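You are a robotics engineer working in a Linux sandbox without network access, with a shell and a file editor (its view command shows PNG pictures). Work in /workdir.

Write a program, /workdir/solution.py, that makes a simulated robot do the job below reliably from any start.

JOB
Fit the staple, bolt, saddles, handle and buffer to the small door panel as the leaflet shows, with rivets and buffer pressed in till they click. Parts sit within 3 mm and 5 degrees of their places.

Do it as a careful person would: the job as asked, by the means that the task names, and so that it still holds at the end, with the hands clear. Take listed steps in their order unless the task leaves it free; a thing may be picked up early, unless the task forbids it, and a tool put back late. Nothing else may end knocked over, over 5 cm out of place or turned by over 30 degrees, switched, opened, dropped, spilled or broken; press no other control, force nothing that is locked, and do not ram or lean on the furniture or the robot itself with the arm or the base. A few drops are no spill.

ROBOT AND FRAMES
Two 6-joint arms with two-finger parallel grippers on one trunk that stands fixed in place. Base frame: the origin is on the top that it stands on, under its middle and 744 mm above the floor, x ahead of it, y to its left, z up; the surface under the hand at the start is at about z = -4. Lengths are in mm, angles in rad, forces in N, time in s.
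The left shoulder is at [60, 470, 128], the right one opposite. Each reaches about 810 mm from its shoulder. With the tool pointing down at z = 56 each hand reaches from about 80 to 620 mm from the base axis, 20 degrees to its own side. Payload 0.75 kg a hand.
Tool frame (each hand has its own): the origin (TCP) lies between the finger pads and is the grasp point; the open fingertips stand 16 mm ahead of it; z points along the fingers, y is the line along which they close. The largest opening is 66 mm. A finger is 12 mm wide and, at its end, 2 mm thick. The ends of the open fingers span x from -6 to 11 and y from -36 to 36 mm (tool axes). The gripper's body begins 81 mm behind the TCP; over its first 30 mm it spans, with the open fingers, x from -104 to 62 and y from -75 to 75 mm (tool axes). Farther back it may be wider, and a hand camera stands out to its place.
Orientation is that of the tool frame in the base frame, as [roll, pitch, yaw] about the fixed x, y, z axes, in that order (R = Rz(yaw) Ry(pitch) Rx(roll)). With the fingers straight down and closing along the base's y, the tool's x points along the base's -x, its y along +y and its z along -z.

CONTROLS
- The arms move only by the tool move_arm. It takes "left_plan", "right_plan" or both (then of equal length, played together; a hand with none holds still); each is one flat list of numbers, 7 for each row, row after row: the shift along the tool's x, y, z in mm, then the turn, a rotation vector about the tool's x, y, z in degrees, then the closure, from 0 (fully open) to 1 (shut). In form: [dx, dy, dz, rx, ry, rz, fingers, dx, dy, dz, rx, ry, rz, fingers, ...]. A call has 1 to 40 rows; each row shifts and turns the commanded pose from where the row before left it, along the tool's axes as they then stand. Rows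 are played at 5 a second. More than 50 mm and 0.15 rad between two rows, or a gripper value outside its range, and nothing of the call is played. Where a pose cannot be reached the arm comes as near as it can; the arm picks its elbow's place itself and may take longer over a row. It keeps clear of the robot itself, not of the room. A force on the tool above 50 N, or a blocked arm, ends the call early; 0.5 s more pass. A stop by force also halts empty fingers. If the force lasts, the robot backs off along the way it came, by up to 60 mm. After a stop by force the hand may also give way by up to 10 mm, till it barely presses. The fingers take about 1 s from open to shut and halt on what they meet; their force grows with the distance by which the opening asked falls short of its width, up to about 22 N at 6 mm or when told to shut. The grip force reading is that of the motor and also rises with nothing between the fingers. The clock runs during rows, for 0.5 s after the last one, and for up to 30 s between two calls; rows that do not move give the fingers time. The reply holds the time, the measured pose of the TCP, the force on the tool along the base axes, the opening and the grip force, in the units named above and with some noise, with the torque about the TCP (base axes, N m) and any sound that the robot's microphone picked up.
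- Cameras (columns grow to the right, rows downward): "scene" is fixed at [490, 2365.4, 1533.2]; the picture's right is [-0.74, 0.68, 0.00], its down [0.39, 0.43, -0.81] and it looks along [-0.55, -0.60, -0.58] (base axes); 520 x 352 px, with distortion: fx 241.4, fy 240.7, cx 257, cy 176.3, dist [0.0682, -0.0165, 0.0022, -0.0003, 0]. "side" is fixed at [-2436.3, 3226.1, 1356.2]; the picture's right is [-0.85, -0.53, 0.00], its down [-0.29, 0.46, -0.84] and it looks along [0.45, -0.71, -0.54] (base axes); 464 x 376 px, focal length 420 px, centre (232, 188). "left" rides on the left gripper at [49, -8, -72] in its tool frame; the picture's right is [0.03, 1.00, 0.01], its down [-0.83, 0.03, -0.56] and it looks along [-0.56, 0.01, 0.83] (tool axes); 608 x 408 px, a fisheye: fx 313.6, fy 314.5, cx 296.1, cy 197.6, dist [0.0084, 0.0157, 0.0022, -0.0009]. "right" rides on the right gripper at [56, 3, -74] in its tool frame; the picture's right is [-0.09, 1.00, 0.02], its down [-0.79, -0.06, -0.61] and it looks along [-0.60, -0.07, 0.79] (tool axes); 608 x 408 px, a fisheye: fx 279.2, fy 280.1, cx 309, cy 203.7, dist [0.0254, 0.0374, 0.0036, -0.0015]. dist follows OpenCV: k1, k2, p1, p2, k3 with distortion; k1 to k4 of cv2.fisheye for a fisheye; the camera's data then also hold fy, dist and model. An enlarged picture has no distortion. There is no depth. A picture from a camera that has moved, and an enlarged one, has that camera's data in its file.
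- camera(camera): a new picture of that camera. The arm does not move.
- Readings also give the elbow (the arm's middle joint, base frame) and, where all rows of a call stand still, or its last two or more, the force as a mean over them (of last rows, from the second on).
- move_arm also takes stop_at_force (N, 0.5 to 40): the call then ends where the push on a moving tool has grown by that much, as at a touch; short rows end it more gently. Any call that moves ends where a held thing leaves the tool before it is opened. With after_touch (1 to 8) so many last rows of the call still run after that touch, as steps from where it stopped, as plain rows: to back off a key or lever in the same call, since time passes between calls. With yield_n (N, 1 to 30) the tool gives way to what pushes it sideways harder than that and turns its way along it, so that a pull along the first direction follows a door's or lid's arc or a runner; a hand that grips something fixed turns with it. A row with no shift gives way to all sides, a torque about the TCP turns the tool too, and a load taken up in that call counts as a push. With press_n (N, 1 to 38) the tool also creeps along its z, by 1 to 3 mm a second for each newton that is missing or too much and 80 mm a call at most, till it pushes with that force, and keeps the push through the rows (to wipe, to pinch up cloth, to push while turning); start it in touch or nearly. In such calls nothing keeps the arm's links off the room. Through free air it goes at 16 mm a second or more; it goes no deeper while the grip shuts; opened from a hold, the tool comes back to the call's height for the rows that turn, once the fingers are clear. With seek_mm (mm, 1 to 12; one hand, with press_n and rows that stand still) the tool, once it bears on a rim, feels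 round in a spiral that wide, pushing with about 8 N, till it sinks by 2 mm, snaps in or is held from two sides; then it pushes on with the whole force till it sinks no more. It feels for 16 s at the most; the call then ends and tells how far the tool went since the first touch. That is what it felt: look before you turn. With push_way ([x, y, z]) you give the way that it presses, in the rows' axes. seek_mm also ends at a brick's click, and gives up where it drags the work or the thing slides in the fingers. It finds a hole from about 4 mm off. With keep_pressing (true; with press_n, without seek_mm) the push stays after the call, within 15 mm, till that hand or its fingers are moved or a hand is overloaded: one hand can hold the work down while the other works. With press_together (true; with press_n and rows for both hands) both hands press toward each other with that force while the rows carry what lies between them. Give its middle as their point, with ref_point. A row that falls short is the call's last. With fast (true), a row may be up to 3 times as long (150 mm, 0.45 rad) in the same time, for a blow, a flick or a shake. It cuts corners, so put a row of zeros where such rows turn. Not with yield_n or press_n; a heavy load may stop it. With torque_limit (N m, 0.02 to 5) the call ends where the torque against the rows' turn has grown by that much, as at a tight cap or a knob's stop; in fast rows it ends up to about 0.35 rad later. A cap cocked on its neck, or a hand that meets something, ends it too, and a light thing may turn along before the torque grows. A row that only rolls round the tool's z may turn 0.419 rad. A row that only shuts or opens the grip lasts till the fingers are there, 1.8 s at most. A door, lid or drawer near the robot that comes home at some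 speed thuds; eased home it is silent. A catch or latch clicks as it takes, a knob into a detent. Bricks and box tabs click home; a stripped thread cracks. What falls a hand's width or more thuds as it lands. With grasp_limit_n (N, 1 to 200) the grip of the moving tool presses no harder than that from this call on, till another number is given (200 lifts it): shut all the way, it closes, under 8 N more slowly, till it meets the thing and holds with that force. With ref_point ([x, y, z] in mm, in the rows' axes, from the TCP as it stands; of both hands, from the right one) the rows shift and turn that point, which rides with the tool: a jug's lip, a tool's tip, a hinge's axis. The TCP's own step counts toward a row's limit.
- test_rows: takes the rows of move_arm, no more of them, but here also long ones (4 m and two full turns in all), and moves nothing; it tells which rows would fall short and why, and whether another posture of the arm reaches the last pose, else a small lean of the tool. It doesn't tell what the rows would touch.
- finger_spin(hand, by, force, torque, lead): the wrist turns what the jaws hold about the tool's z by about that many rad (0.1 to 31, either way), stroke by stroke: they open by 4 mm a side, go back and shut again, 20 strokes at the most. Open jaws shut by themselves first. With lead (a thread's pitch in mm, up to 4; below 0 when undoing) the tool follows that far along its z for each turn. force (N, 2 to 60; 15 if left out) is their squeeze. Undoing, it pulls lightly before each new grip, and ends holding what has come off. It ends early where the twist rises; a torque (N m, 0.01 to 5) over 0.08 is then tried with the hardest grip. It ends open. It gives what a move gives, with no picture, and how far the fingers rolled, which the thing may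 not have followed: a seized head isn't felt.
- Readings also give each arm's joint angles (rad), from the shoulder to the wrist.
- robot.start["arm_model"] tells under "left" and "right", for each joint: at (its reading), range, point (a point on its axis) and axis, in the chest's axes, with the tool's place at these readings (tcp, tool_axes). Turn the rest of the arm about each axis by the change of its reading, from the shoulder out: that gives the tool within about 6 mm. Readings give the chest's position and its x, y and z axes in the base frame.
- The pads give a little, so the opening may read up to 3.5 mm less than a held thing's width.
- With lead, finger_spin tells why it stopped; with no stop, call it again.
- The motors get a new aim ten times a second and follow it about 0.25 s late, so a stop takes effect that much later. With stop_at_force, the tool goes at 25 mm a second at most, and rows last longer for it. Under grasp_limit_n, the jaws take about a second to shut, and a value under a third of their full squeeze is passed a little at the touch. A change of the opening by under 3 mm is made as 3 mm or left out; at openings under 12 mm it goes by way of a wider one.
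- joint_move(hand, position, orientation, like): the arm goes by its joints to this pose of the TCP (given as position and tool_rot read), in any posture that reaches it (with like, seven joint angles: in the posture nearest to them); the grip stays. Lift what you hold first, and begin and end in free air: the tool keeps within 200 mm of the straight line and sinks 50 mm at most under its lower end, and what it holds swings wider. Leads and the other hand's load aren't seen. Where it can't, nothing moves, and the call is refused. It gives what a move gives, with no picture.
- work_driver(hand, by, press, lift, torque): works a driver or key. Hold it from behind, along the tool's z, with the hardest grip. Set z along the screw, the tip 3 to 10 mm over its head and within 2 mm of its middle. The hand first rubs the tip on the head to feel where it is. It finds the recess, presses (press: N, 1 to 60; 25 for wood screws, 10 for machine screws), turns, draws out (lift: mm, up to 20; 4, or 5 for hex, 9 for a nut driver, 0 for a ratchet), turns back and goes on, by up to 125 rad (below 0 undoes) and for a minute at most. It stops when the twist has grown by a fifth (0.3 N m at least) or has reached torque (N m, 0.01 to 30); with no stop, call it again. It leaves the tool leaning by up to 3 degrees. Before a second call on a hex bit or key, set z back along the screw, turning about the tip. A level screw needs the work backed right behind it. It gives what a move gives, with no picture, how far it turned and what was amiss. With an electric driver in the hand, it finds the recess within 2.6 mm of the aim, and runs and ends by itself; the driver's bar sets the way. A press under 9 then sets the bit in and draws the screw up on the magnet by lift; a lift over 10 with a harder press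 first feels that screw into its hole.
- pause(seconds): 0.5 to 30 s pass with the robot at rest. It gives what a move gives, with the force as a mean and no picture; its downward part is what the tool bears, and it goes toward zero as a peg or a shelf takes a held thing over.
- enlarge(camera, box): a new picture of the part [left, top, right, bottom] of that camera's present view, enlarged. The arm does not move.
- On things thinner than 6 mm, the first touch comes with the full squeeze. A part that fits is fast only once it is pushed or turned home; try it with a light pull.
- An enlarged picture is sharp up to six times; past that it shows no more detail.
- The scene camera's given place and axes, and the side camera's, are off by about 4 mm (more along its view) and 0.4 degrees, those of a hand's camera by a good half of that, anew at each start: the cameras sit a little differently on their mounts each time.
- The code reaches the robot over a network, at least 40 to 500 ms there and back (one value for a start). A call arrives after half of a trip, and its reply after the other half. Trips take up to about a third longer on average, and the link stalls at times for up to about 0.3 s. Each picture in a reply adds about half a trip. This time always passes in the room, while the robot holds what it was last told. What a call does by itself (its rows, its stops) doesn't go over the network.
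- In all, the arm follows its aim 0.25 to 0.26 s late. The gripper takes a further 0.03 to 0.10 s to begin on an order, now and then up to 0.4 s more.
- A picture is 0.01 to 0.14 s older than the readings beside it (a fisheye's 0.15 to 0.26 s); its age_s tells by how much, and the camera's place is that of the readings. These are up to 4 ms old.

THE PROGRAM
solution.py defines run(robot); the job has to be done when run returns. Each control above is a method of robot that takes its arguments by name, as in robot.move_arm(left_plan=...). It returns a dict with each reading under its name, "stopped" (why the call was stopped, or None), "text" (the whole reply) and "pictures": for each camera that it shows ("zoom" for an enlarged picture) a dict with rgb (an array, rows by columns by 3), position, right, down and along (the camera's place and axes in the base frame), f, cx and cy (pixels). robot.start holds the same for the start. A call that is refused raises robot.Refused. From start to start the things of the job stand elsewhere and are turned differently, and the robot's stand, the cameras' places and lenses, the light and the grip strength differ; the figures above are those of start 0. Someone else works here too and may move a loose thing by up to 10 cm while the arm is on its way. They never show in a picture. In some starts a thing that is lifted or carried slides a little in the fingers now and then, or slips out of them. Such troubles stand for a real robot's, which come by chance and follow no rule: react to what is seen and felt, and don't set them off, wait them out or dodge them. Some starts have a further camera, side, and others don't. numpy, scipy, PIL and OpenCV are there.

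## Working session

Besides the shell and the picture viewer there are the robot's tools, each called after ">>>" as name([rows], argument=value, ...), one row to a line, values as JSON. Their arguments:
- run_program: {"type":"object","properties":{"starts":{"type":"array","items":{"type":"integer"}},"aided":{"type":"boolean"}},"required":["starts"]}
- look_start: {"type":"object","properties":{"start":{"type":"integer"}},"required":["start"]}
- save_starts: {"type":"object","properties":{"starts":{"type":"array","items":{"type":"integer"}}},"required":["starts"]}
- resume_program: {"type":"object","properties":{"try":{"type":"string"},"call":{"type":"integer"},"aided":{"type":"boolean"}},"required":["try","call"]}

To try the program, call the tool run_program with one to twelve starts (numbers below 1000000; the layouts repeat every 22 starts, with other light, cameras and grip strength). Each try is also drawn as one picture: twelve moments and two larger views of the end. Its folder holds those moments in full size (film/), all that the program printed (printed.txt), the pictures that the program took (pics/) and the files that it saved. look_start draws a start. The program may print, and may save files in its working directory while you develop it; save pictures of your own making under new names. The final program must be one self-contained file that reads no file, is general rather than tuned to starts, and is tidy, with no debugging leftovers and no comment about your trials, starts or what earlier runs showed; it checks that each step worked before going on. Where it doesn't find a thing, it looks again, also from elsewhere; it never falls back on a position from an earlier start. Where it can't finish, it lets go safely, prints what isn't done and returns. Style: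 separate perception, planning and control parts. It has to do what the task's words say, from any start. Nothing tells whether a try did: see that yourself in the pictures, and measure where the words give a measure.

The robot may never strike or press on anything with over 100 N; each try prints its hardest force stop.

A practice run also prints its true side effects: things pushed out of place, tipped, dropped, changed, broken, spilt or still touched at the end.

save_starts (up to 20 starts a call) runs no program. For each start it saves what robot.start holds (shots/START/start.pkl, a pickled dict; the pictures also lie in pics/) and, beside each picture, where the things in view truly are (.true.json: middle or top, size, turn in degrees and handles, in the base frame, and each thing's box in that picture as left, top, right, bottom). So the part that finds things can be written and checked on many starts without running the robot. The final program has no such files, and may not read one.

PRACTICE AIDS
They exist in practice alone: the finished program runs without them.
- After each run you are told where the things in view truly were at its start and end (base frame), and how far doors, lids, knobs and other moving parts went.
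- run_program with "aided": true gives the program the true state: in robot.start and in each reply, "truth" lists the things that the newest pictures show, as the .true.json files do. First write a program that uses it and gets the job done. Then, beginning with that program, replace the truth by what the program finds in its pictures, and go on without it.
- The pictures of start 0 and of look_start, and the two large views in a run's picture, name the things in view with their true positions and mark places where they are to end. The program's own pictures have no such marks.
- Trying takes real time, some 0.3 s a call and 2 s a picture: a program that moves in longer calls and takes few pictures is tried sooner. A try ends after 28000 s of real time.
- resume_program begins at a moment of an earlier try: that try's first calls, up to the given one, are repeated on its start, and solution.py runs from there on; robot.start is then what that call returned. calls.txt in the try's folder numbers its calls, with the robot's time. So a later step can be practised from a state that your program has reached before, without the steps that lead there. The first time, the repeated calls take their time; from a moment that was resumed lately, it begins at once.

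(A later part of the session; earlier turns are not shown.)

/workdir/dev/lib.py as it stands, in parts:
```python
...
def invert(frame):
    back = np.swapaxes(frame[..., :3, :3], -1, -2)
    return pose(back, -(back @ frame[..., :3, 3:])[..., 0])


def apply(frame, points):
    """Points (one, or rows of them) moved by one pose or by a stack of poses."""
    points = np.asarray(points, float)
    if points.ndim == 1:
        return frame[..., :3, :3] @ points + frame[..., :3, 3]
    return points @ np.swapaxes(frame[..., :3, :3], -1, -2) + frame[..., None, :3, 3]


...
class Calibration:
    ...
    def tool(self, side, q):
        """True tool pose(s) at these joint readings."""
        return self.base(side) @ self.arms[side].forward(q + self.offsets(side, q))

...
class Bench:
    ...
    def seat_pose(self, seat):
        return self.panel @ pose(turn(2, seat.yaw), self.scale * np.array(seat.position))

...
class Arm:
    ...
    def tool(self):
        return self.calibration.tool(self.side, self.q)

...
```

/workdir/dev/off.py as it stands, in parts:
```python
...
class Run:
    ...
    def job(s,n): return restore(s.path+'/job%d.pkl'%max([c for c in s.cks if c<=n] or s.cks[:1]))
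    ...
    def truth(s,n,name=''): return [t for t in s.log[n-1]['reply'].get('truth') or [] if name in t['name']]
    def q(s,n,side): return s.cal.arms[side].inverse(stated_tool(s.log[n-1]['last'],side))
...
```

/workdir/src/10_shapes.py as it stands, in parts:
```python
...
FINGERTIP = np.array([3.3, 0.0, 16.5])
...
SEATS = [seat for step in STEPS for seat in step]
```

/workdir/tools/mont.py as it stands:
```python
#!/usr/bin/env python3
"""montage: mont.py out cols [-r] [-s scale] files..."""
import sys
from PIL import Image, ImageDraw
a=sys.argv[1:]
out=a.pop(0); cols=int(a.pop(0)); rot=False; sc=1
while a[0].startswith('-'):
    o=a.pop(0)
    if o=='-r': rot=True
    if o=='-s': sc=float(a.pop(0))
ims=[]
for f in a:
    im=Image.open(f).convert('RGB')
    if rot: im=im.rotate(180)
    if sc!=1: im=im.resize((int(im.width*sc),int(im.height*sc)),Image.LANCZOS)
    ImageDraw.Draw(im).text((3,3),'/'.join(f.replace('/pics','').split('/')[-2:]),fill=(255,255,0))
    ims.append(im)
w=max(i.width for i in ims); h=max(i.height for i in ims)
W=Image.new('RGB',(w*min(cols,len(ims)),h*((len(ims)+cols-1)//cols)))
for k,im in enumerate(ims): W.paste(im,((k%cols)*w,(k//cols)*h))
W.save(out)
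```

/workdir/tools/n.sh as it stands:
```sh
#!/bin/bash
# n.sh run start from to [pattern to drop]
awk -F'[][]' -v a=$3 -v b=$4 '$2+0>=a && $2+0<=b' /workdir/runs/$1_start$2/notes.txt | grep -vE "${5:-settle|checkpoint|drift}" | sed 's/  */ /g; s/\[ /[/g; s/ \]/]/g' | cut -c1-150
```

>>> run_program(starts=[0,7,27,31,22,24,25,28,29,32,33,45], aided=true)

```text
start 0: the program ran to its end; ended at 1089 s after 565 calls; force stops 0; side effects: none; picture: runs/027_start0/film.png
truly, at the start (base frame, mm): wide-footed staple middle [24.0, -176.0, 8.0], turned -69.0 degrees; heavy hasp bolt middle [416.0, 237.0, 14.0], turned 94.0 degrees; bolt saddle middle [279.0, -486.0, 2.0], turned -23.0 degrees; bolt saddle middle [398.0, -383.0, 2.0], turned -130.0 degrees; pull handle middle [100.0, 195.0, 13.0], turned 59.0 degrees; brass rivet middle [428.0, -196.0, 0.0], turned 35.0 degrees; brass rivet middle [454.0, -277.0, 0.0], turned -32.0 degrees; brass rivet middle [215.0, -363.0, 0.0], turned -117.0 degrees; brass rivet middle [405.0, -266.0, 0.0], turned 146.0 degrees; brass rivet middle [336.0, -314.0, 0.0], turned 22.0 degrees; brass rivet middle [446.0, -428.0, 0.0], turned 90.0 degrees; brass rivet middle [139.0, -81.0, 0.0], turned -55.0 degrees; rubber buffer middle [195.0, -282.0, 4.0], turned 107.0 degrees; small door panel middle [315.0, -86.0, 15.0], turned -94.0 degrees; door leaflet middle [617.0, -23.0, 139.0], turned -94.0 degrees
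truly, at the end (base frame, mm): wide-footed staple middle [294.0, -142.0, 37.0], turned -93.0 degrees; heavy hasp bolt middle [308.0, -147.0, 30.0], turned -94.0 degrees; bolt saddle middle [341.0, -193.0, 31.0], turned 86.0 degrees; bolt saddle middle [349.0, -88.0, 31.0], turned -94.0 degrees; pull handle middle [321.0, -13.0, 42.0], turned -87.0 degrees; brass rivet middle [319.0, -192.0, 21.0], turned 139.0 degrees; brass rivet middle [269.0, -2.0, 21.0], turned 112.0 degrees; brass rivet middle [326.0, -86.0, 21.0], turned -79.0 degrees; brass rivet middle [293.0, -164.0, 21.0], turned -78.0 degrees; brass rivet middle [296.0, -118.0, 21.0], turned 133.0 degrees; brass rivet middle [370.0, -89.0, 21.0], turned -17.0 degrees; brass rivet middle [363.0, -195.0, 21.0], turned -29.0 degrees; rubber buffer middle [241.0, -182.0, 26.0], turned 160.0 degrees; hinge carton middle [297.0, 674.0, 4.0], turned -14.0 degrees; small door panel middle [315.0, -87.0, 15.0], turned -94.0 degrees
Setback: the rivet is no longer where it was
All parts are fitted, and the rivets and the buffer have clicked.

start 7: the program ran to its end; ended at 1315 s after 586 calls; force stops 0; side effects: none; picture: runs/027_start7/film.png
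truly, at the start (base frame, mm): wide-footed staple middle [440.0, -276.0, 7.0], turned -71.0 degrees; heavy hasp bolt middle [412.0, 294.0, 3.0], turned 118.0 degrees; bolt saddle middle [169.0, -296.0, 1.0], turned 79.0 degrees; bolt saddle middle [537.0, -371.0, 1.0], turned -119.0 degrees; pull handle middle [183.0, 222.0, 12.0], turned 1.0 degrees; brass rivet middle [184.0, -176.0, -1.0], turned -14.0 degrees; brass rivet middle [325.0, -405.0, -1.0], turned 39.0 degrees; brass rivet middle [439.0, -358.0, -1.0], turned -80.0 degrees; brass rivet middle [349.0, -453.0, -1.0], turned 143.0 degrees; brass rivet middle [414.0, -221.0, -1.0], turned -48.0 degrees; brass rivet middle [469.0, -76.0, -1.0], turned 82.0 degrees; brass rivet middle [139.0, -132.0, -1.0], turned 161.0 degrees; brass rivet middle [122.0, -329.0, -1.0], turned 15.0 degrees; rubber buffer middle [224.0, -434.0, 3.0], turned 126.0 degrees; hinge carton middle [180.0, 727.0, 4.0], turned -6.0 degrees
truly, at the end (base frame, mm): wide-footed staple middle [293.0, -77.0, 35.0], turned 94.0 degrees; heavy hasp bolt middle [307.0, -80.0, 29.0], turned -86.0 degrees; bolt saddle middle [338.0, -19.0, 29.0], turned -86.0 degrees; bolt saddle middle [345.0, -122.0, 29.0], turned -86.0 degrees; pull handle middle [301.0, 56.0, 40.0], turned -86.0 degrees; brass rivet middle [324.0, -123.0, 19.0], turned 180.0 degrees; brass rivet middle [292.0, -55.0, 19.0], turned 168.0 degrees; brass rivet middle [367.0, -120.0, 19.0], turned -6.0 degrees; rubber buffer middle [247.0, -125.0, 25.0], turned -111.0 degrees; small door panel middle [306.0, -22.0, 14.0], turned -86.0 degrees; hinge carton middle [180.0, 727.0, 4.0], turned -6.0 degrees
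Setback: the right arm fell short
Setback: the right arm fell short
Setback: the right arm fell short
Setback: the right arm fell short
All parts are fitted, and the rivets and the buffer have clicked.

start 27: the program ran to its end; ended at 1350 s after 638 calls; force stops 2, the hardest at 62 N; side effects: none; picture: runs/027_start27/film.png
truly, at the start (base frame, mm): wide-footed staple middle [366.0, -347.0, 10.0], turned -113.0 degrees; heavy hasp bolt middle [427.0, 297.0, 10.0], turned -167.0 degrees; bolt saddle middle [80.0, -108.0, 4.0], turned 12.0 degrees; bolt saddle middle [515.0, -228.0, 4.0], turned -169.0 degrees; pull handle middle [112.0, 145.0, 15.0], turned -151.0 degrees; brass rivet middle [173.0, -102.0, 2.0], turned 79.0 degrees; brass rivet middle [459.0, -273.0, 2.0], turned 14.0 degrees; brass rivet middle [235.0, -277.0, 2.0], turned -32.0 degrees; brass rivet middle [481.0, -23.0, 2.0], turned 115.0 degrees; brass rivet middle [142.0, -257.0, 2.0], turned 27.0 degrees; brass rivet middle [368.0, -226.0, 2.0], turned -62.0 degrees; brass rivet middle [421.0, -274.0, 2.0], turned -14.0 degrees; rubber buffer middle [404.0, -223.0, 6.0], turned -135.0 degrees; hinge carton middle [226.0, 730.0, 6.0], turned -8.0 degrees; small door panel middle [328.0, -23.0, 17.0], turned -88.0 degrees
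truly, at the end (base frame, mm): wide-footed staple middle [314.0, -79.0, 38.0], turned 92.0 degrees; heavy hasp bolt middle [328.0, -83.0, 32.0], turned -88.0 degrees; bolt saddle middle [361.0, -21.0, 32.0], turned -87.0 degrees; bolt saddle middle [365.0, -125.0, 32.0], turned -87.0 degrees; pull handle middle [326.0, 56.0, 43.0], turned 92.0 degrees; brass rivet middle [376.0, 58.0, 22.0], turned 22.0 degrees; brass rivet middle [343.0, -126.0, 22.0], turned -64.0 degrees; rubber buffer middle [266.0, -125.0, 28.0], turned 158.0 degrees; hinge carton middle [226.0, 730.0, 6.0], turned -8.0 degrees; small door panel middle [329.0, -23.0, 17.0], turned -88.0 degrees
Setback: the right arm stopped in row 8 (right hand): the held thing left the tool; the commanded pose is now the measured one
Setback: the rivet is no longer where it was
Setback: the right arm stopped in row 1 (right hand): the force on the tool passed its limit at 55 N (the readings are from after the stop); the commanded pose is now the measured one
Setback: the left arm stopped in row 19 (left hand): the held thing left the tool; the commanded pose is now the measured one
Setback: the right arm stopped in row 7 (right hand): the force on the tool passed its limit at 62 N (the readings are from after the stop); the commanded pose is now the measured one
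All parts are fitted, and the rivets and the buffer have clicked.

start 31: the program ran to its end; ended at 1158 s after 639 calls; force stops 0; side effects: none; picture: runs/027_start31/film.png
truly, at the start (base frame, mm): wide-footed staple middle [368.0, -280.0, 9.0], turned -26.0 degrees; heavy hasp bolt middle [380.0, 296.0, 6.0], turned -1.0 degrees; bolt saddle middle [226.0, -506.0, 3.0], turned -177.0 degrees; pull handle middle [127.0, 245.0, 14.0], turned 156.0 degrees; brass rivet middle [235.0, -222.0, 0.0], turned -55.0 degrees; brass rivet middle [277.0, -224.0, 0.0], turned -47.0 degrees; brass rivet middle [396.0, -196.0, 1.0], turned -95.0 degrees; brass rivet middle [375.0, -140.0, 0.0], turned 157.0 degrees; brass rivet middle [357.0, -226.0, 1.0], turned 165.0 degrees; brass rivet middle [341.0, -489.0, 1.0], turned 27.0 degrees; brass rivet middle [204.0, -312.0, 1.0], turned 108.0 degrees; rubber buffer middle [249.0, -393.0, 5.0], turned -31.0 degrees; hinge carton middle [251.0, 730.0, 5.0], turned -17.0 degrees
truly, at the end (base frame, mm): wide-footed staple middle [217.0, -83.0, 38.0], turned 83.0 degrees; heavy hasp bolt middle [230.0, -89.0, 32.0], turned -97.0 degrees; bolt saddle middle [261.0, -138.0, 32.0], turned -96.0 degrees; bolt saddle middle [273.0, -31.0, 32.0], turned 84.0 degrees; pull handle middle [249.0, 53.0, 44.0], turned 83.0 degrees; brass rivet middle [251.0, -29.0, 22.0], turned -166.0 degrees; brass rivet middle [296.0, -34.0, 22.0], turned -20.0 degrees; brass rivet middle [301.0, 47.0, 22.0], turned -31.0 degrees; brass rivet middle [214.0, -107.0, 22.0], turned -101.0 degrees; brass rivet middle [239.0, -136.0, 22.0], turned 159.0 degrees; rubber buffer middle [160.0, -123.0, 28.0], turned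 -151.0 degrees; hinge carton middle [251.0, 730.0, 5.0], turned -17.0 degrees; small door panel middle [239.0, -29.0, 16.0], turned -97.0 degrees; door leaflet middle [545.0, -59.0, 138.0], turned -96.0 degrees
Setback: the right arm stopped in row 16 (right hand): the held thing left the tool; the commanded pose is now the measured one
All parts are fitted, and the rivets and the buffer have clicked.

start 22: the program ran to its end; ended at 1098 s after 598 calls; force stops 0; side effects: none; picture: runs/027_start22/film.png
truly, at the start (base frame, mm): wide-footed staple middle [24.0, -176.0, 8.0], turned -69.0 degrees; heavy hasp bolt middle [416.0, 237.0, 14.0], turned 94.0 degrees; bolt saddle middle [279.0, -486.0, 2.0], turned -23.0 degrees; bolt saddle middle [398.0, -383.0, 2.0], turned -130.0 degrees; pull handle middle [100.0, 195.0, 13.0], turned 59.0 degrees; brass rivet middle [428.0, -194.0, 0.0], turned 35.0 degrees; brass rivet middle [456.0, -277.0, 0.0], turned -32.0 degrees; brass rivet middle [214.0, -365.0, 0.0], turned -117.0 degrees; brass rivet middle [403.0, -265.0, 0.0], turned 146.0 degrees; brass rivet middle [335.0, -312.0, 0.0], turned 74.0 degrees; brass rivet middle [446.0, -426.0, 0.0], turned 90.0 degrees; brass rivet middle [140.0, -82.0, 0.0], turned -55.0 degrees; rubber buffer middle [195.0, -282.0, 4.0], turned 107.0 degrees; small door panel middle [315.0, -86.0, 15.0], turned -94.0 degrees; door leaflet middle [617.0, -23.0, 139.0], turned -94.0 degrees
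truly, at the end (base frame, mm): wide-footed staple middle [295.0, -141.0, 37.0], turned -94.0 degrees; heavy hasp bolt middle [309.0, -145.0, 30.0], turned -94.0 degrees; bolt saddle middle [341.0, -193.0, 31.0], turned 86.0 degrees; bolt saddle middle [349.0, -87.0, 31.0], turned -94.0 degrees; pull handle middle [321.0, -6.0, 42.0], turned -94.0 degrees; brass rivet middle [319.0, -192.0, 21.0], turned 139.0 degrees; brass rivet middle [270.0, -2.0, 21.0], turned 105.0 degrees; brass rivet middle [293.0, -164.0, 21.0], turned -80.0 degrees; brass rivet middle [297.0, -118.0, 21.0], turned 170.0 degrees; brass rivet middle [327.0, -86.0, 21.0], turned -171.0 degrees; brass rivet middle [363.0, -195.0, 21.0], turned -106.0 degrees; rubber buffer middle [241.0, -182.0, 26.0], turned 152.0 degrees; hinge carton middle [297.0, 674.0, 4.0], turned -14.0 degrees; small door panel middle [315.0, -86.0, 15.0], turned -94.0 degrees
truly, parts that move: brown mailer right inner wall turns from 90 (shut) to 0 (open) degrees: 0 at the start, 0 to 0 on the way, 0 at the end
Setback: the rivet cannot be seated as it sits in the hand
All parts are fitted, and the rivets and the buffer have clicked.

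start 24: the program ran to its end; ended at 1026 s after 502 calls; force stops 0; side effects: none; picture: runs/027_start24/film.png
truly, at the start (base frame, mm): wide-footed staple middle [261.0, -213.0, 4.0], turned -6.0 degrees; heavy hasp bolt middle [513.0, 385.0, -3.0], turned 126.0 degrees; bolt saddle middle [140.0, -362.0, -2.0], turned -101.0 degrees; pull handle middle [124.0, 228.0, 9.0], turned -92.0 degrees; brass rivet middle [454.0, -152.0, -5.0], turned -88.0 degrees; brass rivet middle [137.0, -285.0, -5.0], turned 135.0 degrees; brass rivet middle [406.0, -213.0, -5.0], turned 84.0 degrees; brass rivet middle [528.0, -282.0, -5.0], turned 28.0 degrees; brass rivet middle [446.0, 16.0, -5.0], turned 126.0 degrees; brass rivet middle [200.0, -416.0, -5.0], turned 176.0 degrees; brass rivet middle [359.0, -259.0, -5.0], turned -11.0 degrees; brass rivet middle [534.0, -320.0, -5.0], turned 31.0 degrees; rubber buffer middle [425.0, -302.0, 0.0], turned -69.0 degrees; hinge carton middle [174.0, 723.0, 1.0], turned 173.0 degrees
truly, at the end (base frame, mm): wide-footed staple middle [279.0, -82.0, 32.0], turned 93.0 degrees; heavy hasp bolt middle [292.0, -86.0, 25.0], turned -87.0 degrees; bolt saddle middle [330.0, -128.0, 26.0], turned 93.0 degrees; bolt saddle middle [324.0, -24.0, 26.0], turned -87.0 degrees; pull handle middle [288.0, 52.0, 37.0], turned 93.0 degrees; brass rivet middle [280.0, -105.0, 16.0], turned -72.0 degrees; brass rivet middle [237.0, 49.0, 16.0], turned -172.0 degrees; brass rivet middle [308.0, -129.0, 16.0], turned 179.0 degrees; rubber buffer middle [231.0, -129.0, 22.0], turned 174.0 degrees; small door panel middle [292.0, -27.0, 10.0], turned -87.0 degrees; hinge carton middle [174.0, 723.0, 1.0],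 turned 173.0 degrees
Setback: the bolt is no longer where it was
All parts are fitted, and the rivets and the buffer have clicked.

start 25: the program ran to its end; ended at 1399 s after 683 calls; force stops 0; side effects: none; picture: runs/027_start25/film.png
truly, at the start (base frame, mm): wide-footed staple middle [329.0, -250.0, 6.0], turned -10.0 degrees; heavy hasp bolt middle [409.0, 311.0, 7.0], turned -75.0 degrees; bolt saddle middle [420.0, 37.0, 0.0], turned 142.0 degrees; bolt saddle middle [436.0, -359.0, 0.0], turned 151.0 degrees; pull handle middle [251.0, 272.0, 11.0], turned 37.0 degrees; brass rivet middle [70.0, -159.0, -3.0], turned -79.0 degrees; brass rivet middle [383.0, -226.0, -3.0], turned -127.0 degrees; brass rivet middle [397.0, -287.0, -3.0], turned -107.0 degrees; brass rivet middle [300.0, -392.0, -3.0], turned 81.0 degrees; brass rivet middle [306.0, -348.0, -3.0], turned -96.0 degrees; brass rivet middle [317.0, -521.0, -3.0], turned -121.0 degrees; brass rivet middle [350.0, -413.0, -3.0], turned -110.0 degrees; hinge carton middle [273.0, 738.0, 16.0], turned -16.0 degrees; small door panel middle [267.0, -21.0, 12.0], turned -96.0 degrees
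truly, at the end (base frame, mm): wide-footed staple middle [246.0, -75.0, 33.0], turned 84.0 degrees; heavy hasp bolt middle [259.0, -81.0, 27.0], turned -96.0 degrees; bolt saddle middle [300.0, -24.0, 28.0], turned 84.0 degrees; bolt saddle middle [289.0, -127.0, 28.0], turned 84.0 degrees; pull handle middle [276.0, 56.0, 39.0], turned -96.0 degrees; brass rivet middle [268.0, -125.0, 18.0], turned -172.0 degrees; brass rivet middle [244.0, -97.0, 18.0], turned -81.0 degrees; rubber buffer middle [192.0, -113.0, 23.0], turned -171.0 degrees; hinge carton middle [273.0, 738.0, 16.0], turned -16.0 degrees; small door panel middle [267.0, -22.0, 12.0], turned -96.0 degrees
Setback: the right arm stopped in row 6 (right hand): the held thing left the tool; the commanded pose is now the measured one
Setback: the saddle is no longer where it was
Setback: the saddle is no longer where it was
Setback: the saddle is no longer where it was
Setback: the grip on the saddle failed
Setback: the saddle is not in its seat
All parts are fitted, and the rivets and the buffer have clicked.

start 28: the program ran to its end; ended at 1201 s after 632 calls; force stops 0; side effects: none; picture: runs/027_start28/film.png
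truly, at the start (base frame, mm): wide-footed staple middle [455.0, -334.0, 3.0], turned -131.0 degrees; heavy hasp bolt middle [302.0, 460.0, -4.0], turned -159.0 degrees; bolt saddle middle [33.0, -259.0, -3.0], turned 173.0 degrees; bolt saddle middle [137.0, -249.0, -3.0], turned 69.0 degrees; pull handle middle [226.0, 273.0, 8.0], turned 38.0 degrees; brass rivet middle [352.0, -281.0, -6.0], turned 115.0 degrees; brass rivet middle [179.0, -360.0, -6.0], turned 57.0 degrees; brass rivet middle [396.0, -214.0, -6.0], turned -128.0 degrees; brass rivet middle [296.0, -204.0, -6.0], turned -11.0 degrees; brass rivet middle [508.0, -381.0, -6.0], turned -1.0 degrees; brass rivet middle [408.0, -298.0, -6.0], turned 100.0 degrees; brass rivet middle [102.0, -133.0, -6.0], turned -11.0 degrees; brass rivet middle [414.0, -412.0, -6.0], turned 127.0 degrees; rubber buffer middle [357.0, -243.0, -1.0], turned -118.0 degrees; hinge carton middle [163.0, 742.0, -2.0], turned -8.0 degrees
truly, at the end (base frame, mm): wide-footed staple middle [252.0, -70.0, 32.0], turned 92.0 degrees; heavy hasp bolt middle [267.0, -76.0, 26.0], turned -88.0 degrees; bolt saddle middle [305.0, -118.0, 26.0], turned 92.0 degrees; bolt saddle middle [301.0, -10.0, 26.0], turned 92.0 degrees; pull handle middle [264.0, 70.0, 38.0], turned -88.0 degrees; brass rivet middle [282.0, -119.0, 16.0], turned -164.0 degrees; brass rivet middle [251.0, -47.0, 16.0], turned -167.0 degrees; rubber buffer middle [202.0, -118.0, 22.0], turned 126.0 degrees; small door panel middle [267.0, -12.0, 10.0], turned -88.0 degrees; hinge carton middle [163.0, 742.0, -2.0], turned -8.0 degrees
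All parts are fitted, and the rivets and the buffer have clicked.

start 29: the program ran to its end; ended at 1138 s after 578 calls; force stops 0; side effects: none; picture: runs/027_start29/film.png
truly, at the start (base frame, mm): wide-footed staple middle [440.0, -276.0, 7.0], turned -71.0 degrees; heavy hasp bolt middle [412.0, 294.0, 3.0], turned 118.0 degrees; bolt saddle middle [169.0, -296.0, 1.0], turned 79.0 degrees; bolt saddle middle [537.0, -371.0, 1.0], turned -119.0 degrees; pull handle middle [183.0, 222.0, 12.0], turned 1.0 degrees; brass rivet middle [184.0, -176.0, -1.0], turned -14.0 degrees; brass rivet middle [326.0, -406.0, -1.0], turned 40.0 degrees; brass rivet middle [439.0, -357.0, -1.0], turned -28.0 degrees; brass rivet middle [350.0, -453.0, -1.0], turned 142.0 degrees; brass rivet middle [415.0, -221.0, -1.0], turned -48.0 degrees; brass rivet middle [470.0, -76.0, -1.0], turned 31.0 degrees; brass rivet middle [140.0, -132.0, -1.0], turned 161.0 degrees; brass rivet middle [121.0, -329.0, -1.0], turned 15.0 degrees; rubber buffer middle [224.0, -434.0, 3.0], turned 126.0 degrees; hinge carton middle [180.0, 727.0, 4.0], turned -6.0 degrees; small door panel middle [306.0, -22.0, 14.0], turned -86.0 degrees
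truly, at the end (base frame, mm): wide-footed staple middle [295.0, -76.0, 35.0], turned 94.0 degrees; heavy hasp bolt middle [309.0, -79.0, 29.0], turned -86.0 degrees; bolt saddle middle [340.0, -17.0, 29.0], turned -86.0 degrees; bolt saddle middle [347.0, -120.0, 29.0], turned 94.0 degrees; pull handle middle [302.0, 57.0, 40.0], turned -86.0 degrees; brass rivet middle [318.0, -19.0, 19.0], turned 176.0 degrees; brass rivet middle [293.0, -54.0, 19.0], turned 178.0 degrees; brass rivet middle [296.0, -99.0, 19.0], turned -95.0 degrees; brass rivet middle [325.0, -122.0, 19.0], turned 149.0 degrees; rubber buffer middle [249.0, -123.0, 25.0], turned 99.0 degrees; small door panel middle [307.0, -21.0, 14.0], turned -86.0 degrees; hinge carton middle [180.0, 727.0, 4.0], turned -6.0 degrees
All parts are fitted, and the rivets and the buffer have clicked.

start 32: the program ran to its end; ended at 1177 s after 587 calls; force stops 0; side effects: none; picture: runs/027_start32/film.png
truly, at the start (base frame, mm): wide-footed staple middle [97.0, -205.0, 3.0], turned 46.0 degrees; heavy hasp bolt middle [367.0, 419.0, -2.0], turned -125.0 degrees; bolt saddle middle [341.0, -416.0, -3.0], turned -13.0 degrees; bolt saddle middle [457.0, -242.0, -3.0], turned -172.0 degrees; pull handle middle [190.0, 397.0, 9.0], turned -17.0 degrees; brass rivet middle [382.0, -202.0, -5.0], turned -118.0 degrees; brass rivet middle [337.0, -227.0, -5.0], turned -169.0 degrees; brass rivet middle [187.0, -212.0, -5.0], turned 7.0 degrees; brass rivet middle [332.0, -174.0, -5.0], turned -89.0 degrees; brass rivet middle [321.0, -334.0, -5.0], turned 89.0 degrees; brass rivet middle [231.0, -153.0, -5.0], turned -97.0 degrees; brass rivet middle [266.0, -158.0, -5.0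], turned -178.0 degrees; brass rivet middle [179.0, -336.0, -5.0], turned 66.0 degrees; rubber buffer middle [513.0, -310.0, -1.0], turned 5.0 degrees; door leaflet middle [549.0, 103.0, 118.0], turned -89.0 degrees
truly, at the end (base frame, mm): wide-footed staple middle [253.0, -28.0, 32.0], turned 96.0 degrees; heavy hasp bolt middle [267.0, -32.0, 26.0], turned -84.0 degrees; bolt saddle middle [297.0, 35.0, 27.0], turned -85.0 degrees; bolt saddle middle [309.0, -73.0, 27.0], turned -83.0 degrees; pull handle middle [254.0, 112.0, 38.0], turned 96.0 degrees; brass rivet middle [286.0, -75.0, 16.0], turned -165.0 degrees; brass rivet middle [255.0, -52.0, 16.0], turned -64.0 degrees; rubber buffer middle [206.0, -80.0, 22.0], turned -159.0 degrees; door leaflet middle [549.0, 103.0, 118.0], turned -89.0 degrees; small door panel middle [263.0, 30.0, 10.0], turned -84.0 degrees
Setback: the saddle is not in its seat
Setback: the left arm fell short
Setback: the left arm fell short
Setback: the left arm fell short
Setback: the left arm fell short
Setback: the left arm fell short
All parts are fitted, and the rivets and the buffer have clicked.

start 33: the program ran to its end; ended at 1080 s after 495 calls; force stops 0; side effects: none; picture: runs/027_start33/film.png
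truly, at the start (base frame, mm): wide-footed staple middle [90.0, -279.0, 7.0], turned -26.0 degrees; heavy hasp bolt middle [490.0, 271.0, 3.0], turned 81.0 degrees; bolt saddle middle [438.0, -288.0, 1.0], turned -133.0 degrees; bolt saddle middle [354.0, -426.0, 1.0], turned -98.0 degrees; pull handle middle [236.0, 328.0, 12.0], turned -112.0 degrees; brass rivet middle [351.0, -364.0, -2.0], turned -134.0 degrees; brass rivet middle [483.0, -177.0, -2.0], turned -77.0 degrees; brass rivet middle [497.0, -118.0, -2.0], turned 153.0 degrees; brass rivet middle [352.0, -227.0, -2.0], turned -79.0 degrees; brass rivet middle [188.0, 37.0, -2.0], turned 133.0 degrees; brass rivet middle [135.0, -11.0, -2.0], turned -29.0 degrees; brass rivet middle [549.0, -312.0, -2.0], turned -29.0 degrees; brass rivet middle [383.0, -321.0, -2.0], turned -86.0 degrees; rubber buffer middle [159.0, -126.0, 3.0], turned -54.0 degrees; hinge carton middle [344.0, 723.0, 2.0], turned 164.0 degrees; small door panel middle [336.0, -37.0, 13.0], turned -96.0 degrees
truly, at the end (base frame, mm): wide-footed staple middle [314.0, -89.0, 35.0], turned 83.0 degrees; heavy hasp bolt middle [328.0, -95.0, 29.0], turned -96.0 degrees; bolt saddle middle [358.0, -144.0, 29.0], turned -96.0 degrees; bolt saddle middle [370.0, -38.0, 29.0], turned -97.0 degrees; pull handle middle [346.0, 45.0, 41.0], turned 84.0 degrees; brass rivet middle [337.0, -141.0, 19.0], turned 160.0 degrees; brass rivet middle [294.0, 51.0, 19.0], turned -151.0 degrees; brass rivet middle [317.0, -67.0, 19.0], turned 149.0 degrees; brass rivet middle [312.0, -113.0, 19.0], turned -62.0 degrees; brass rivet middle [392.0, -40.0, 19.0], turned -41.0 degrees; rubber buffer middle [259.0, -129.0, 25.0], turned 175.0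 degrees; hinge carton middle [344.0, 723.0, 2.0], turned 164.0 degrees; small door panel middle [337.0, -36.0, 13.0], turned -96.0 degrees
All parts are fitted, and the rivets and the buffer have clicked.

start 45: the program ran to its end; ended at 1169 s after 603 calls; force stops 0; side effects: none; picture: runs/027_start45/film.png
truly, at the start (base frame, mm): wide-footed staple middle [396.0, -223.0, 7.0], turned -134.0 degrees; heavy hasp bolt middle [365.0, 413.0, 3.0], turned 111.0 degrees; bolt saddle middle [411.0, -444.0, 1.0], turned 8.0 degrees; bolt saddle middle [139.0, -220.0, 1.0], turned -161.0 degrees; pull handle middle [460.0, 192.0, 13.0], turned -10.0 degrees; brass rivet middle [551.0, -363.0, -1.0], turned 99.0 degrees; brass rivet middle [152.0, -349.0, -1.0], turned -116.0 degrees; brass rivet middle [473.0, 60.0, -1.0], turned 105.0 degrees; brass rivet middle [486.0, -32.0, -1.0], turned -21.0 degrees; brass rivet middle [422.0, -289.0, -1.0], turned 102.0 degrees; brass rivet middle [191.0, -144.0, -1.0], turned 63.0 degrees; brass rivet middle [504.0, -359.0, -1.0], turned 21.0 degrees; rubber buffer middle [238.0, -203.0, 4.0], turned 166.0 degrees; hinge carton middle [151.0, 757.0, 3.0], turned -3.0 degrees
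truly, at the end (base frame, mm): wide-footed staple middle [306.0, -44.0, 37.0], turned -83.0 degrees; heavy hasp bolt middle [320.0, -46.0, 30.0], turned -84.0 degrees; bolt saddle middle [362.0, -88.0, 31.0], turned -83.0 degrees; bolt saddle middle [349.0, 20.0, 31.0], turned 97.0 degrees; pull handle middle [306.0, 97.0, 42.0], turned -84.0 degrees; brass rivet middle [339.0, -90.0, 20.0], turned -177.0 degrees; brass rivet middle [359.0, 103.0, 20.0], turned 36.0 degrees; brass rivet middle [303.0, -21.0, 20.0], turned -178.0 degrees; rubber buffer middle [259.0, -96.0, 26.0], turned 177.0 degrees; small door panel middle [315.0, 15.0, 14.0], turned -83.0 degrees
Setback: the right arm stopped in row 4 (right hand): the held thing left the tool; the commanded pose is now the measured one
Setback: the right arm stopped in row 7 (right hand): the held thing left the tool; the commanded pose is now the measured one
All parts are fitted, and the rivets and the buffer have clicked.
```

```bash
cd /workdir && tools/n.sh 027 0 400 640 'settle|checkpoint|drift|suspect'; ls runs/027_start0/v0[45]*
```

```text
[400] held [0.09 0.38 -0.24 0.19 0.12 -0.09] 0.85 7.3
[404] down [0.18 0.11 -0.24] -2 2.1 [-0.45, 0.39, 8.89]
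[408] seated handle [0.37 -0.38 0.11 0.14 0.08 0.03] 0.65 0.84 1.09
[408] move rivet 11 right False 17.0 [426.63 -199.82 -0.31] grip 87 to [421.48 -414.48 0.81] leeway 0
[411] pick moved [0.4 0.69 0.07] 0.8 0.82 1.0 0.7
[414] at grip [-0.59 1.5 -0.21] [-1.73, -1.09, 5.74]
[415] shut 19.9 20.8 [-0.1 -2.38 -0.47]
[418] held [0.18 -0.59 -0.29 -0.59 0.27 -1.29] 0.84 19.9
[422] move rivet 11 right True 5.9 [420. -420. -0.34] grip 2 to [372.58 -12.37 31.53] leeway 0
[424] pick moved [0.5 0.91 0.2] 1.1 0.73 1.0 0.7
[427] at grip [-0.24 -0.52 0.13] [-1.75, 0.3, 7.38]
[428] shut 9.1 10.5 [-2.49 0.83 0.08]
[432] held [0.56 -0.17 -1.04 -4.41 -0.16 -4.39] 0.86 9.1
[436] down [0.15 0.34 3.75] 4.0 11.0 [0.01, 0.04, 1.04]
[437] down [-0.03 0.74 -0.58] -1 11.0 [1.73, -0.01, 3.67]
[441] seated rivet [-0.29 0.07 1.39 -0.39 0.03 0.01] 1.46 0.8 1.05
[441] move rivet 12 right True inf [212.33 -365.18 -0.29] grip 0 to [269.66 -3.71 31.53] leeway 3
[443] pick moved [-0.01 -0.02 0.1] 0.2 0.67 1.0 0.79
[446] rake from [1.87 1.09 0.17] [-21.25 5.69 0.] 8.826941712733806
[447] rake to [-20.62 5.73 -0.65] 2.840316883729701
[450] overview 0 right ['rivet']
[452] move rivet 12 right False 14.5 [206.43 -363.58 -0.34] grip 12 to [421.48 -414.48 0.81] leeway 0
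[454] pick moved [0.11 0.41 0.28] 0.6 0.76 1.0 0.75
[457] at grip [0.2 0.56 -0.39] [-5.76, -4.18, 23.02]
[458] shut 3.8 4.8 [0.47 0.79 -0.4]
[461] held [0.69 0.07 -0.21 0.08 0.8 -0.04] 0.77 3.5
[465] move rivet 12 right True 4.1 [420. -420. -0.34] grip 2 to [269.66 -3.71 31.53] leeway 0
[467] pick moved [0.43 0.21 0.21] 0.5 0.72 1.0 0.75
[470] at grip [0.37 0.13 0.61] [-0.58, 0.66, 4.5]
[471] shut 9.1 10.5 [-1.46 1.07 0.47]
[475] held [-0.08 -0.14 -0.31 -3.16 -0.6 -3.13] 0.86 9.1
[481] down [1.74 0.57 11.01] 4.0 11.0 [-1.47, -2.14, 9.13]
[486] held [-0.14 -0.14 0.09 -0.64 2.83 0.18] 0.82 9.1
[491] down [2.5 1.21 10.66] 4.0 11.0 [-1.23, -1.77, 7.31]
[496] held [-0.49 -0.11 0.08 -0.8 5.23 0.37] 0.77 9.1
[502] down [0.3 -0.08 3.65] 4.0 11.0 [-0.18, 0.54, 1.14]
[503] down [0.17 -0.29 0.04] -1 11.0 [-0.38, 1.11, 0.76]
[507] seated rivet [-0.34 -0.01 1.52 0.18 -0.27 -0.01] 1.59 0.78 1.03
[515] !! snap None
[515] press 10 7.3 [-0.18 0.38 -0.14] 1
[523] !! snap None
[523] press 5 9.8 [-0.11 -0.08 0.67] 1
[525] move buffer 13 right True 3.3 [192.5 -284.04 4.28] grip 2 to [239.18 -183.49 26.52] leeway 0
[527] pick moved [0. 0.51 -0.02] 0.5 0.8 1.0 0.8
[532] at grip [0.08 -0.27 1.36] [-2.44, -0.43, 10.51]
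[533] shut 15.4 17.2 [-1.99 -1.19 0.46]
[537] held [-0.99 0.19 0.54 0.19 -0. 0.] 0.73 15.0
[542] down [0.04 0.77 0.34] -0.6 6.4 [-2.36, -1.09, 6.7]
[543] down [0.17 1. 0.37] -1 6.4 [-1.99, -4.24, 7.4]
[547] seated buffer [-0.28 0.1 1.18 -0.05 -0.02 0.04] 1.22 0.87 1.12
[562] !! snap None
[562] press 45 24.5 [-0.24 -0.64 -0.45] 1
[565] END open 0
runs/027_start0/v0400_held0.jpg
runs/027_start0/v0400_held1.jpg
runs/027_start0/v0408_seated0.jpg
runs/027_start0/v0408_seated1.jpg
runs/027_start0/v0411_pick.jpg
runs/027_start0/v0418_held0.jpg
runs/027_start0/v0424_pick.jpg
runs/027_start0/v0432_held0.jpg
runs/027_start0/v0432_held1.jpg
runs/027_start0/v0441_seated0.jpg
runs/027_start0/v0441_seated1.jpg
runs/027_start0/v0443_pick.jpg
runs/027_start0/v0451_study.jpg
runs/027_start0/v0452_study.jpg
runs/027_start0/v0454_pick.jpg
runs/027_start0/v0461_held0.jpg
runs/027_start0/v0467_pick.jpg
runs/027_start0/v0475_held0.jpg
runs/027_start0/v0475_held1.jpg
runs/027_start0/v0482_stuck0.jpg
runs/027_start0/v0483_stuck1.jpg
runs/027_start0/v0486_held0.jpg
runs/027_start0/v0486_held1.jpg
runs/027_start0/v0492_stuck0.jpg
runs/027_start0/v0493_stuck1.jpg
runs/027_start0/v0496_held0.jpg
runs/027_start0/v0496_held1.jpg
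runs/027_start0/v0507_seated0.jpg
runs/027_start0/v0507_seated1.jpg
runs/027_start0/v0527_pick.jpg
runs/027_start0/v0537_held0.jpg
runs/027_start0/v0537_held1.jpg
runs/027_start0/v0547_seated0.jpg
runs/027_start0/v0547_seated1.jpg
```

```bash
cd /workdir && grep -n "SETBACK" runs/027_start27/notes.txt | cut -c1-100; grep -B9 -A8 "SETBACK.*force" runs/027_start27/notes.txt | sed 's/  */ /g' | cut -c1-140
```

```text
38:[90] SETBACK the right arm stopped in row 8 (right hand): the held thing left the tool; the comma
60:[120] SETBACK the rivet is no longer where it was
85:[151] SETBACK the right arm stopped in row 1 (right hand): the force on the tool passed its limit
196:[321] SETBACK the left arm stopped in row 19 (left hand): the held thing left the tool; the comm
332:[525] SETBACK the right arm stopped in row 7 (right hand): the force on the tool passed its limi
[145] drift right [-0.11 -0.07 -0.18] 0.53 1.0
[145] drift left [-0.41 0.57 -0.57] 0.49 0.97
[145] seated rivet [ 0.1 -0.04 1.46 -0.16 0.13 0.01] 1.49 0.7 0.95
[145] checkpoint wall 348
[145] move rivet 2 right True 5.5 [ 146.09 -254.29 0.29] grip 4 to [319.11 -97.29 31.66] leeway 0
[147] pick moved [-0.03 1.54 0.48] 1.7 0.56 1.0 0.61
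[149] settle 1 [ 0.09 -0.64 -0.55]
[150] at grip [-0.25 0.43 1.1 ] [-10.09, -12.2, 30.41]
[151] !! None stopped in row 1 (right hand): the force on the tool passed its limit at 55 N (the readings are from after the stop); the comm
[151] SETBACK the right arm stopped in row 1 (right hand): the force on the tool passed its limit at 55 N (the readings are from after the s
[151] checkpoint upset wall 359
[155] overview 0 right ['rivet']
[156] suspect rivet [ 133.15 -262.86 6.47] 0.78 ('rivet', (0.84), (1.0), False_)
[157] suspect rivet [233.23 111.14 0.28] 0.6 None
[158] suspect rivet [ 244.79 -165.05 0.25] 0.57 None
[162] examined rivet [ 133.46 -262.4 7.74] tilt 172 gap 0.7 0.67 0.92
[162] checkpoint recovered wall 380
[162] move rivet 2 right True 7.8 [176.91 -98.43 0.28] grip 6 to [319.11 -97.29 31.66] leeway 0
--
[514] seated rivet [-0.34 -0.16 1.4 -0.56 -0.02 -0.03] 1.5 0.68 0.93
[514] checkpoint wall 967
[514] move rivet 12 right False 54.2 [ 133.49 -262.4 7. ] grip 130 to [ 136.16 -196.16 2.25] leeway 0
[517] pick moved [ 0.05 -0.19 -0.17] 0.4 0.72 1.0 0.67
[519] settle 1 [-0.05 -0.2 -0.27]
[520] at grip [ 0.21 -0.44 -2.16] [-0.1, 0.46, 0.89]
[521] shut 2.9 4.7 [-0.22 -0.63 -2.56]
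[524] held [ -2.74 0.29 3. -0.14 -31.52 0. ] 0.73 2.9
[525] !! None stopped in row 7 (right hand): the force on the tool passed its limit at 62 N (the readings are from after the stop); the comm
[525] SETBACK the right arm stopped in row 7 (right hand): the force on the tool passed its limit at 62 N (the readings are from after the s
[525] checkpoint upset wall 985
[529] held [6.32 0.03 5.78 0.01 7.21 0. ] 0.48 3.5
[535] overview 0 right ['rivet']
[536] suspect rivet [ 368.02 -119.08 28.48] 0.63 None
[537] suspect rivet [231.8 111.27 0.28] 0.58 None
[538] suspect rivet [ 241.28 -165.33 0.24] 0.58 None
[539] suspect rivet [ 243.6 -165.29 0.25] 0.57 None
[540] suspect rivet [ 278.35 -372.7 0.27] 0.49 None
```

```bash
cd /workdir && cd runs/027_start0 && python3 ../../tools/mont.py /tmp/a.png 5 -s 0.55 v0441_seated1.jpg v0475_held0.jpg v0475_held1.jpg v0482_stuck0.jpg v0483_stuck1.jpg v0486_held0.jpg v0492_stuck0.jpg v0496_held0.jpg v0507_seated0.jpg v0507_seated1.jpg; cd /workdir; tools/n.sh 027 0 471 507 'checkpoint'
```

```text
[471] shut 9.1 10.5 [-1.46 1.07 0.47]
[475] drift right [1.04 0.95 0.01] 0.51 0.96
[475] drift left [0.9 0.5 -0.45] 0.57 0.99
[475] held [-0.08 -0.14 -0.31 -3.16 -0.6 -3.13] 0.86 9.1
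[480] settle 4 [-0.27 0.18 -1.46]
[481] down [1.74 0.57 11.01] 4.0 11.0 [-1.47, -2.14, 9.13]
[486] drift right [1.12 0.84 0.3] 0.58 0.94
[486] drift left [0.79 0.24 -0.62] 0.53 1.0
[486] held [-0.14 -0.14 0.09 -0.64 2.83 0.18] 0.82 9.1
[490] settle 3 [-0.05 -0.24 -1.19]
[491] down [2.5 1.21 10.66] 4.0 11.0 [-1.23, -1.77, 7.31]
[496] drift right [0.79 0.75 0.59] 0.56 0.92
[496] drift left [0.78 0.24 -0.66] 0.56 1.0
[496] held [-0.49 -0.11 0.08 -0.8 5.23 0.37] 0.77 9.1
[501] settle 4 [0.02 -0.52 -0.4]
[502] down [0.3 -0.08 3.65] 4.0 11.0 [-0.18, 0.54, 1.14]
[503] down [0.17 -0.29 0.04] -1 11.0 [-0.38, 1.11, 0.76]
[507] drift right [0.81 0.6 0.2] 0.5 0.94
[507] drift left [0.73 0.1 -0.48] 0.58 1.0
[507] seated rivet [-0.34 -0.01 1.52 0.18 -0.27 -0.01] 1.59 0.78 1.03
```

View /tmp/a.png

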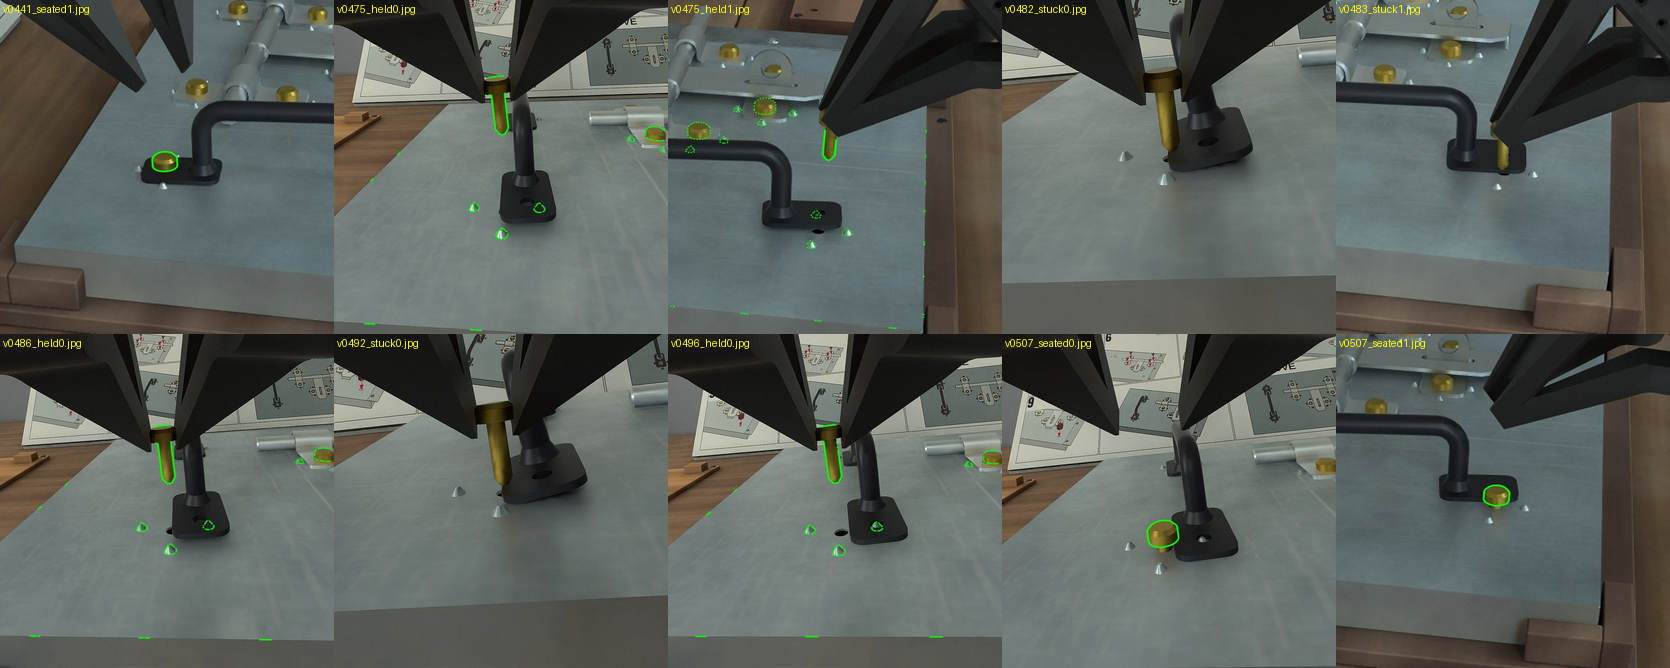

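```bash
cd /workdir && export OMP_NUM_THREADS=1 && cat > /tmp/a.py <<'E'
import sys; sys.path.insert(0,'/workdir/dev')
from off import *
R=Run(27,0); last=None; B=R.job(440).bench
for n in range(404,510):
    t=[(x['centre'],x['yaw'],x['tilt']) for x in R.truth(n,'handle')]
    if t and t!=last: print(n,t); last=t
for n in range(429,445):
    e=R.log[n-1]; T=invert(B.seat_pose(SEATS[10]))@R.cal.tool('right',R.q(n,'right'))
    print(n,apply(T,FINGERTIP),T[:3,2],T[:3,1],e['last']['right_width'],e['reply'].get('right_mean force'))
E
python3 /tmp/a.py | sed 's/  */ /g' | cut -c1-200; cd runs/027_start0;  python3 ../../tools/mont.py /tmp/a.png 4 -s 0.6 v0432_held0.jpg v0432_held1.jpg v0441_seated0.jpg v0441_seated1.jpg
```

```text
404 [([322.0, -5.0, 42.0], -94.0, 0)]
436 [([321.0, -5.0, 42.0], -94.0, 0)]
438 [([323.0, -8.0, 43.0], -89.0, 1)]
439 [([322.0, -8.0, 43.0], -89.0, 1)]
481 [([322.0, -7.0, 43.0], -90.0, 8)]
484 [([322.0, -10.0, 43.0], -89.0, 1)]
491 [([323.0, -7.0, 43.0], -89.0, 8)]
494 [([322.0, -11.0, 42.0], -87.0, 1)]
503 [([322.0, -12.0, 42.0], -87.0, 1)]
504 [([322.0, -12.0, 42.0], -87.0, 0)]
429 [ 132.71 -396.48 13.86] [-0.1 -0.57 -0.82] [-0.98 0.17 -0. ] 9.1 None
430 [47.72 1.17 48.61] [-0.54 0.45 -0.71] [-0.64 -0.77 -0. ] 9.1 [0.37, 0.32, 0.74]
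431 [47.72 1.17 48.61] [-0.54 0.45 -0.71] [-0.64 -0.77 -0. ] 9.1 None
432 [47.72 1.17 48.61] [-0.54 0.45 -0.71] [-0.64 -0.77 -0. ] 9.1 None
433 [51.1 2.82 28.64] [-0.57 0.41 -0.71] [-0.64 -0.77 0.06] 9.1 [-4.05, -3.42, -0.13]
434 [51.22 2.53 22.5 ] [-0.57 0.41 -0.71] [-0.64 -0.77 0.07] 9.1 [0.65, 0.37, 1.12]
435 [50.87 1.51 21.15] [-0.57 0.41 -0.71] [-0.64 -0.77 0.07] 9.1 [-1.05, -0.84, 0.71]
436 [50.9 2.21 10.95] [-0.57 0.41 -0.71] [-0.64 -0.77 0.08] 9.1 [0.01, 0.04, 1.04]
437 [50.71 2.49 6.63] [-0.58 0.41 -0.71] [-0.64 -0.77 0.07] 9.1 [1.73, -0.01, 3.67]
438 [49.39 2.87 7.05] [-0.58 0.41 -0.7 ] [-0.63 -0.77 0.07] 21.7 [-0.03, -0.94, 4.19]
439 [50.89 2.02 44.49] [-0.57 0.41 -0.71] [-0.64 -0.76 0.08] 22.0 [0.36, 0.43, -1.82]
440 [50.89 2.02 44.49] [-0.57 0.41 -0.71] [-0.64 -0.76 0.08] 22.0 None
441 [50.89 2.02 44.49] [-0.57 0.41 -0.71] [-0.64 -0.76 0.08] 22.0 None
442 [ -73.36 -357.61 20.63] [ 0.01 0.01 -1. ] [-0.98 0.18 -0.01] 0.0 [1.61, 1.07, -0.24]
443 [ -73.36 -357.61 20.63] [ 0.01 0.01 -1. ] [-0.98 0.18 -0.01] 0.0 None
444 [ -74.37 -359.36 -2.45] [-0. -0. -1.] [-0.99 0.17 0. ] 0.0 [0.44, 0.04, 1.09]
```

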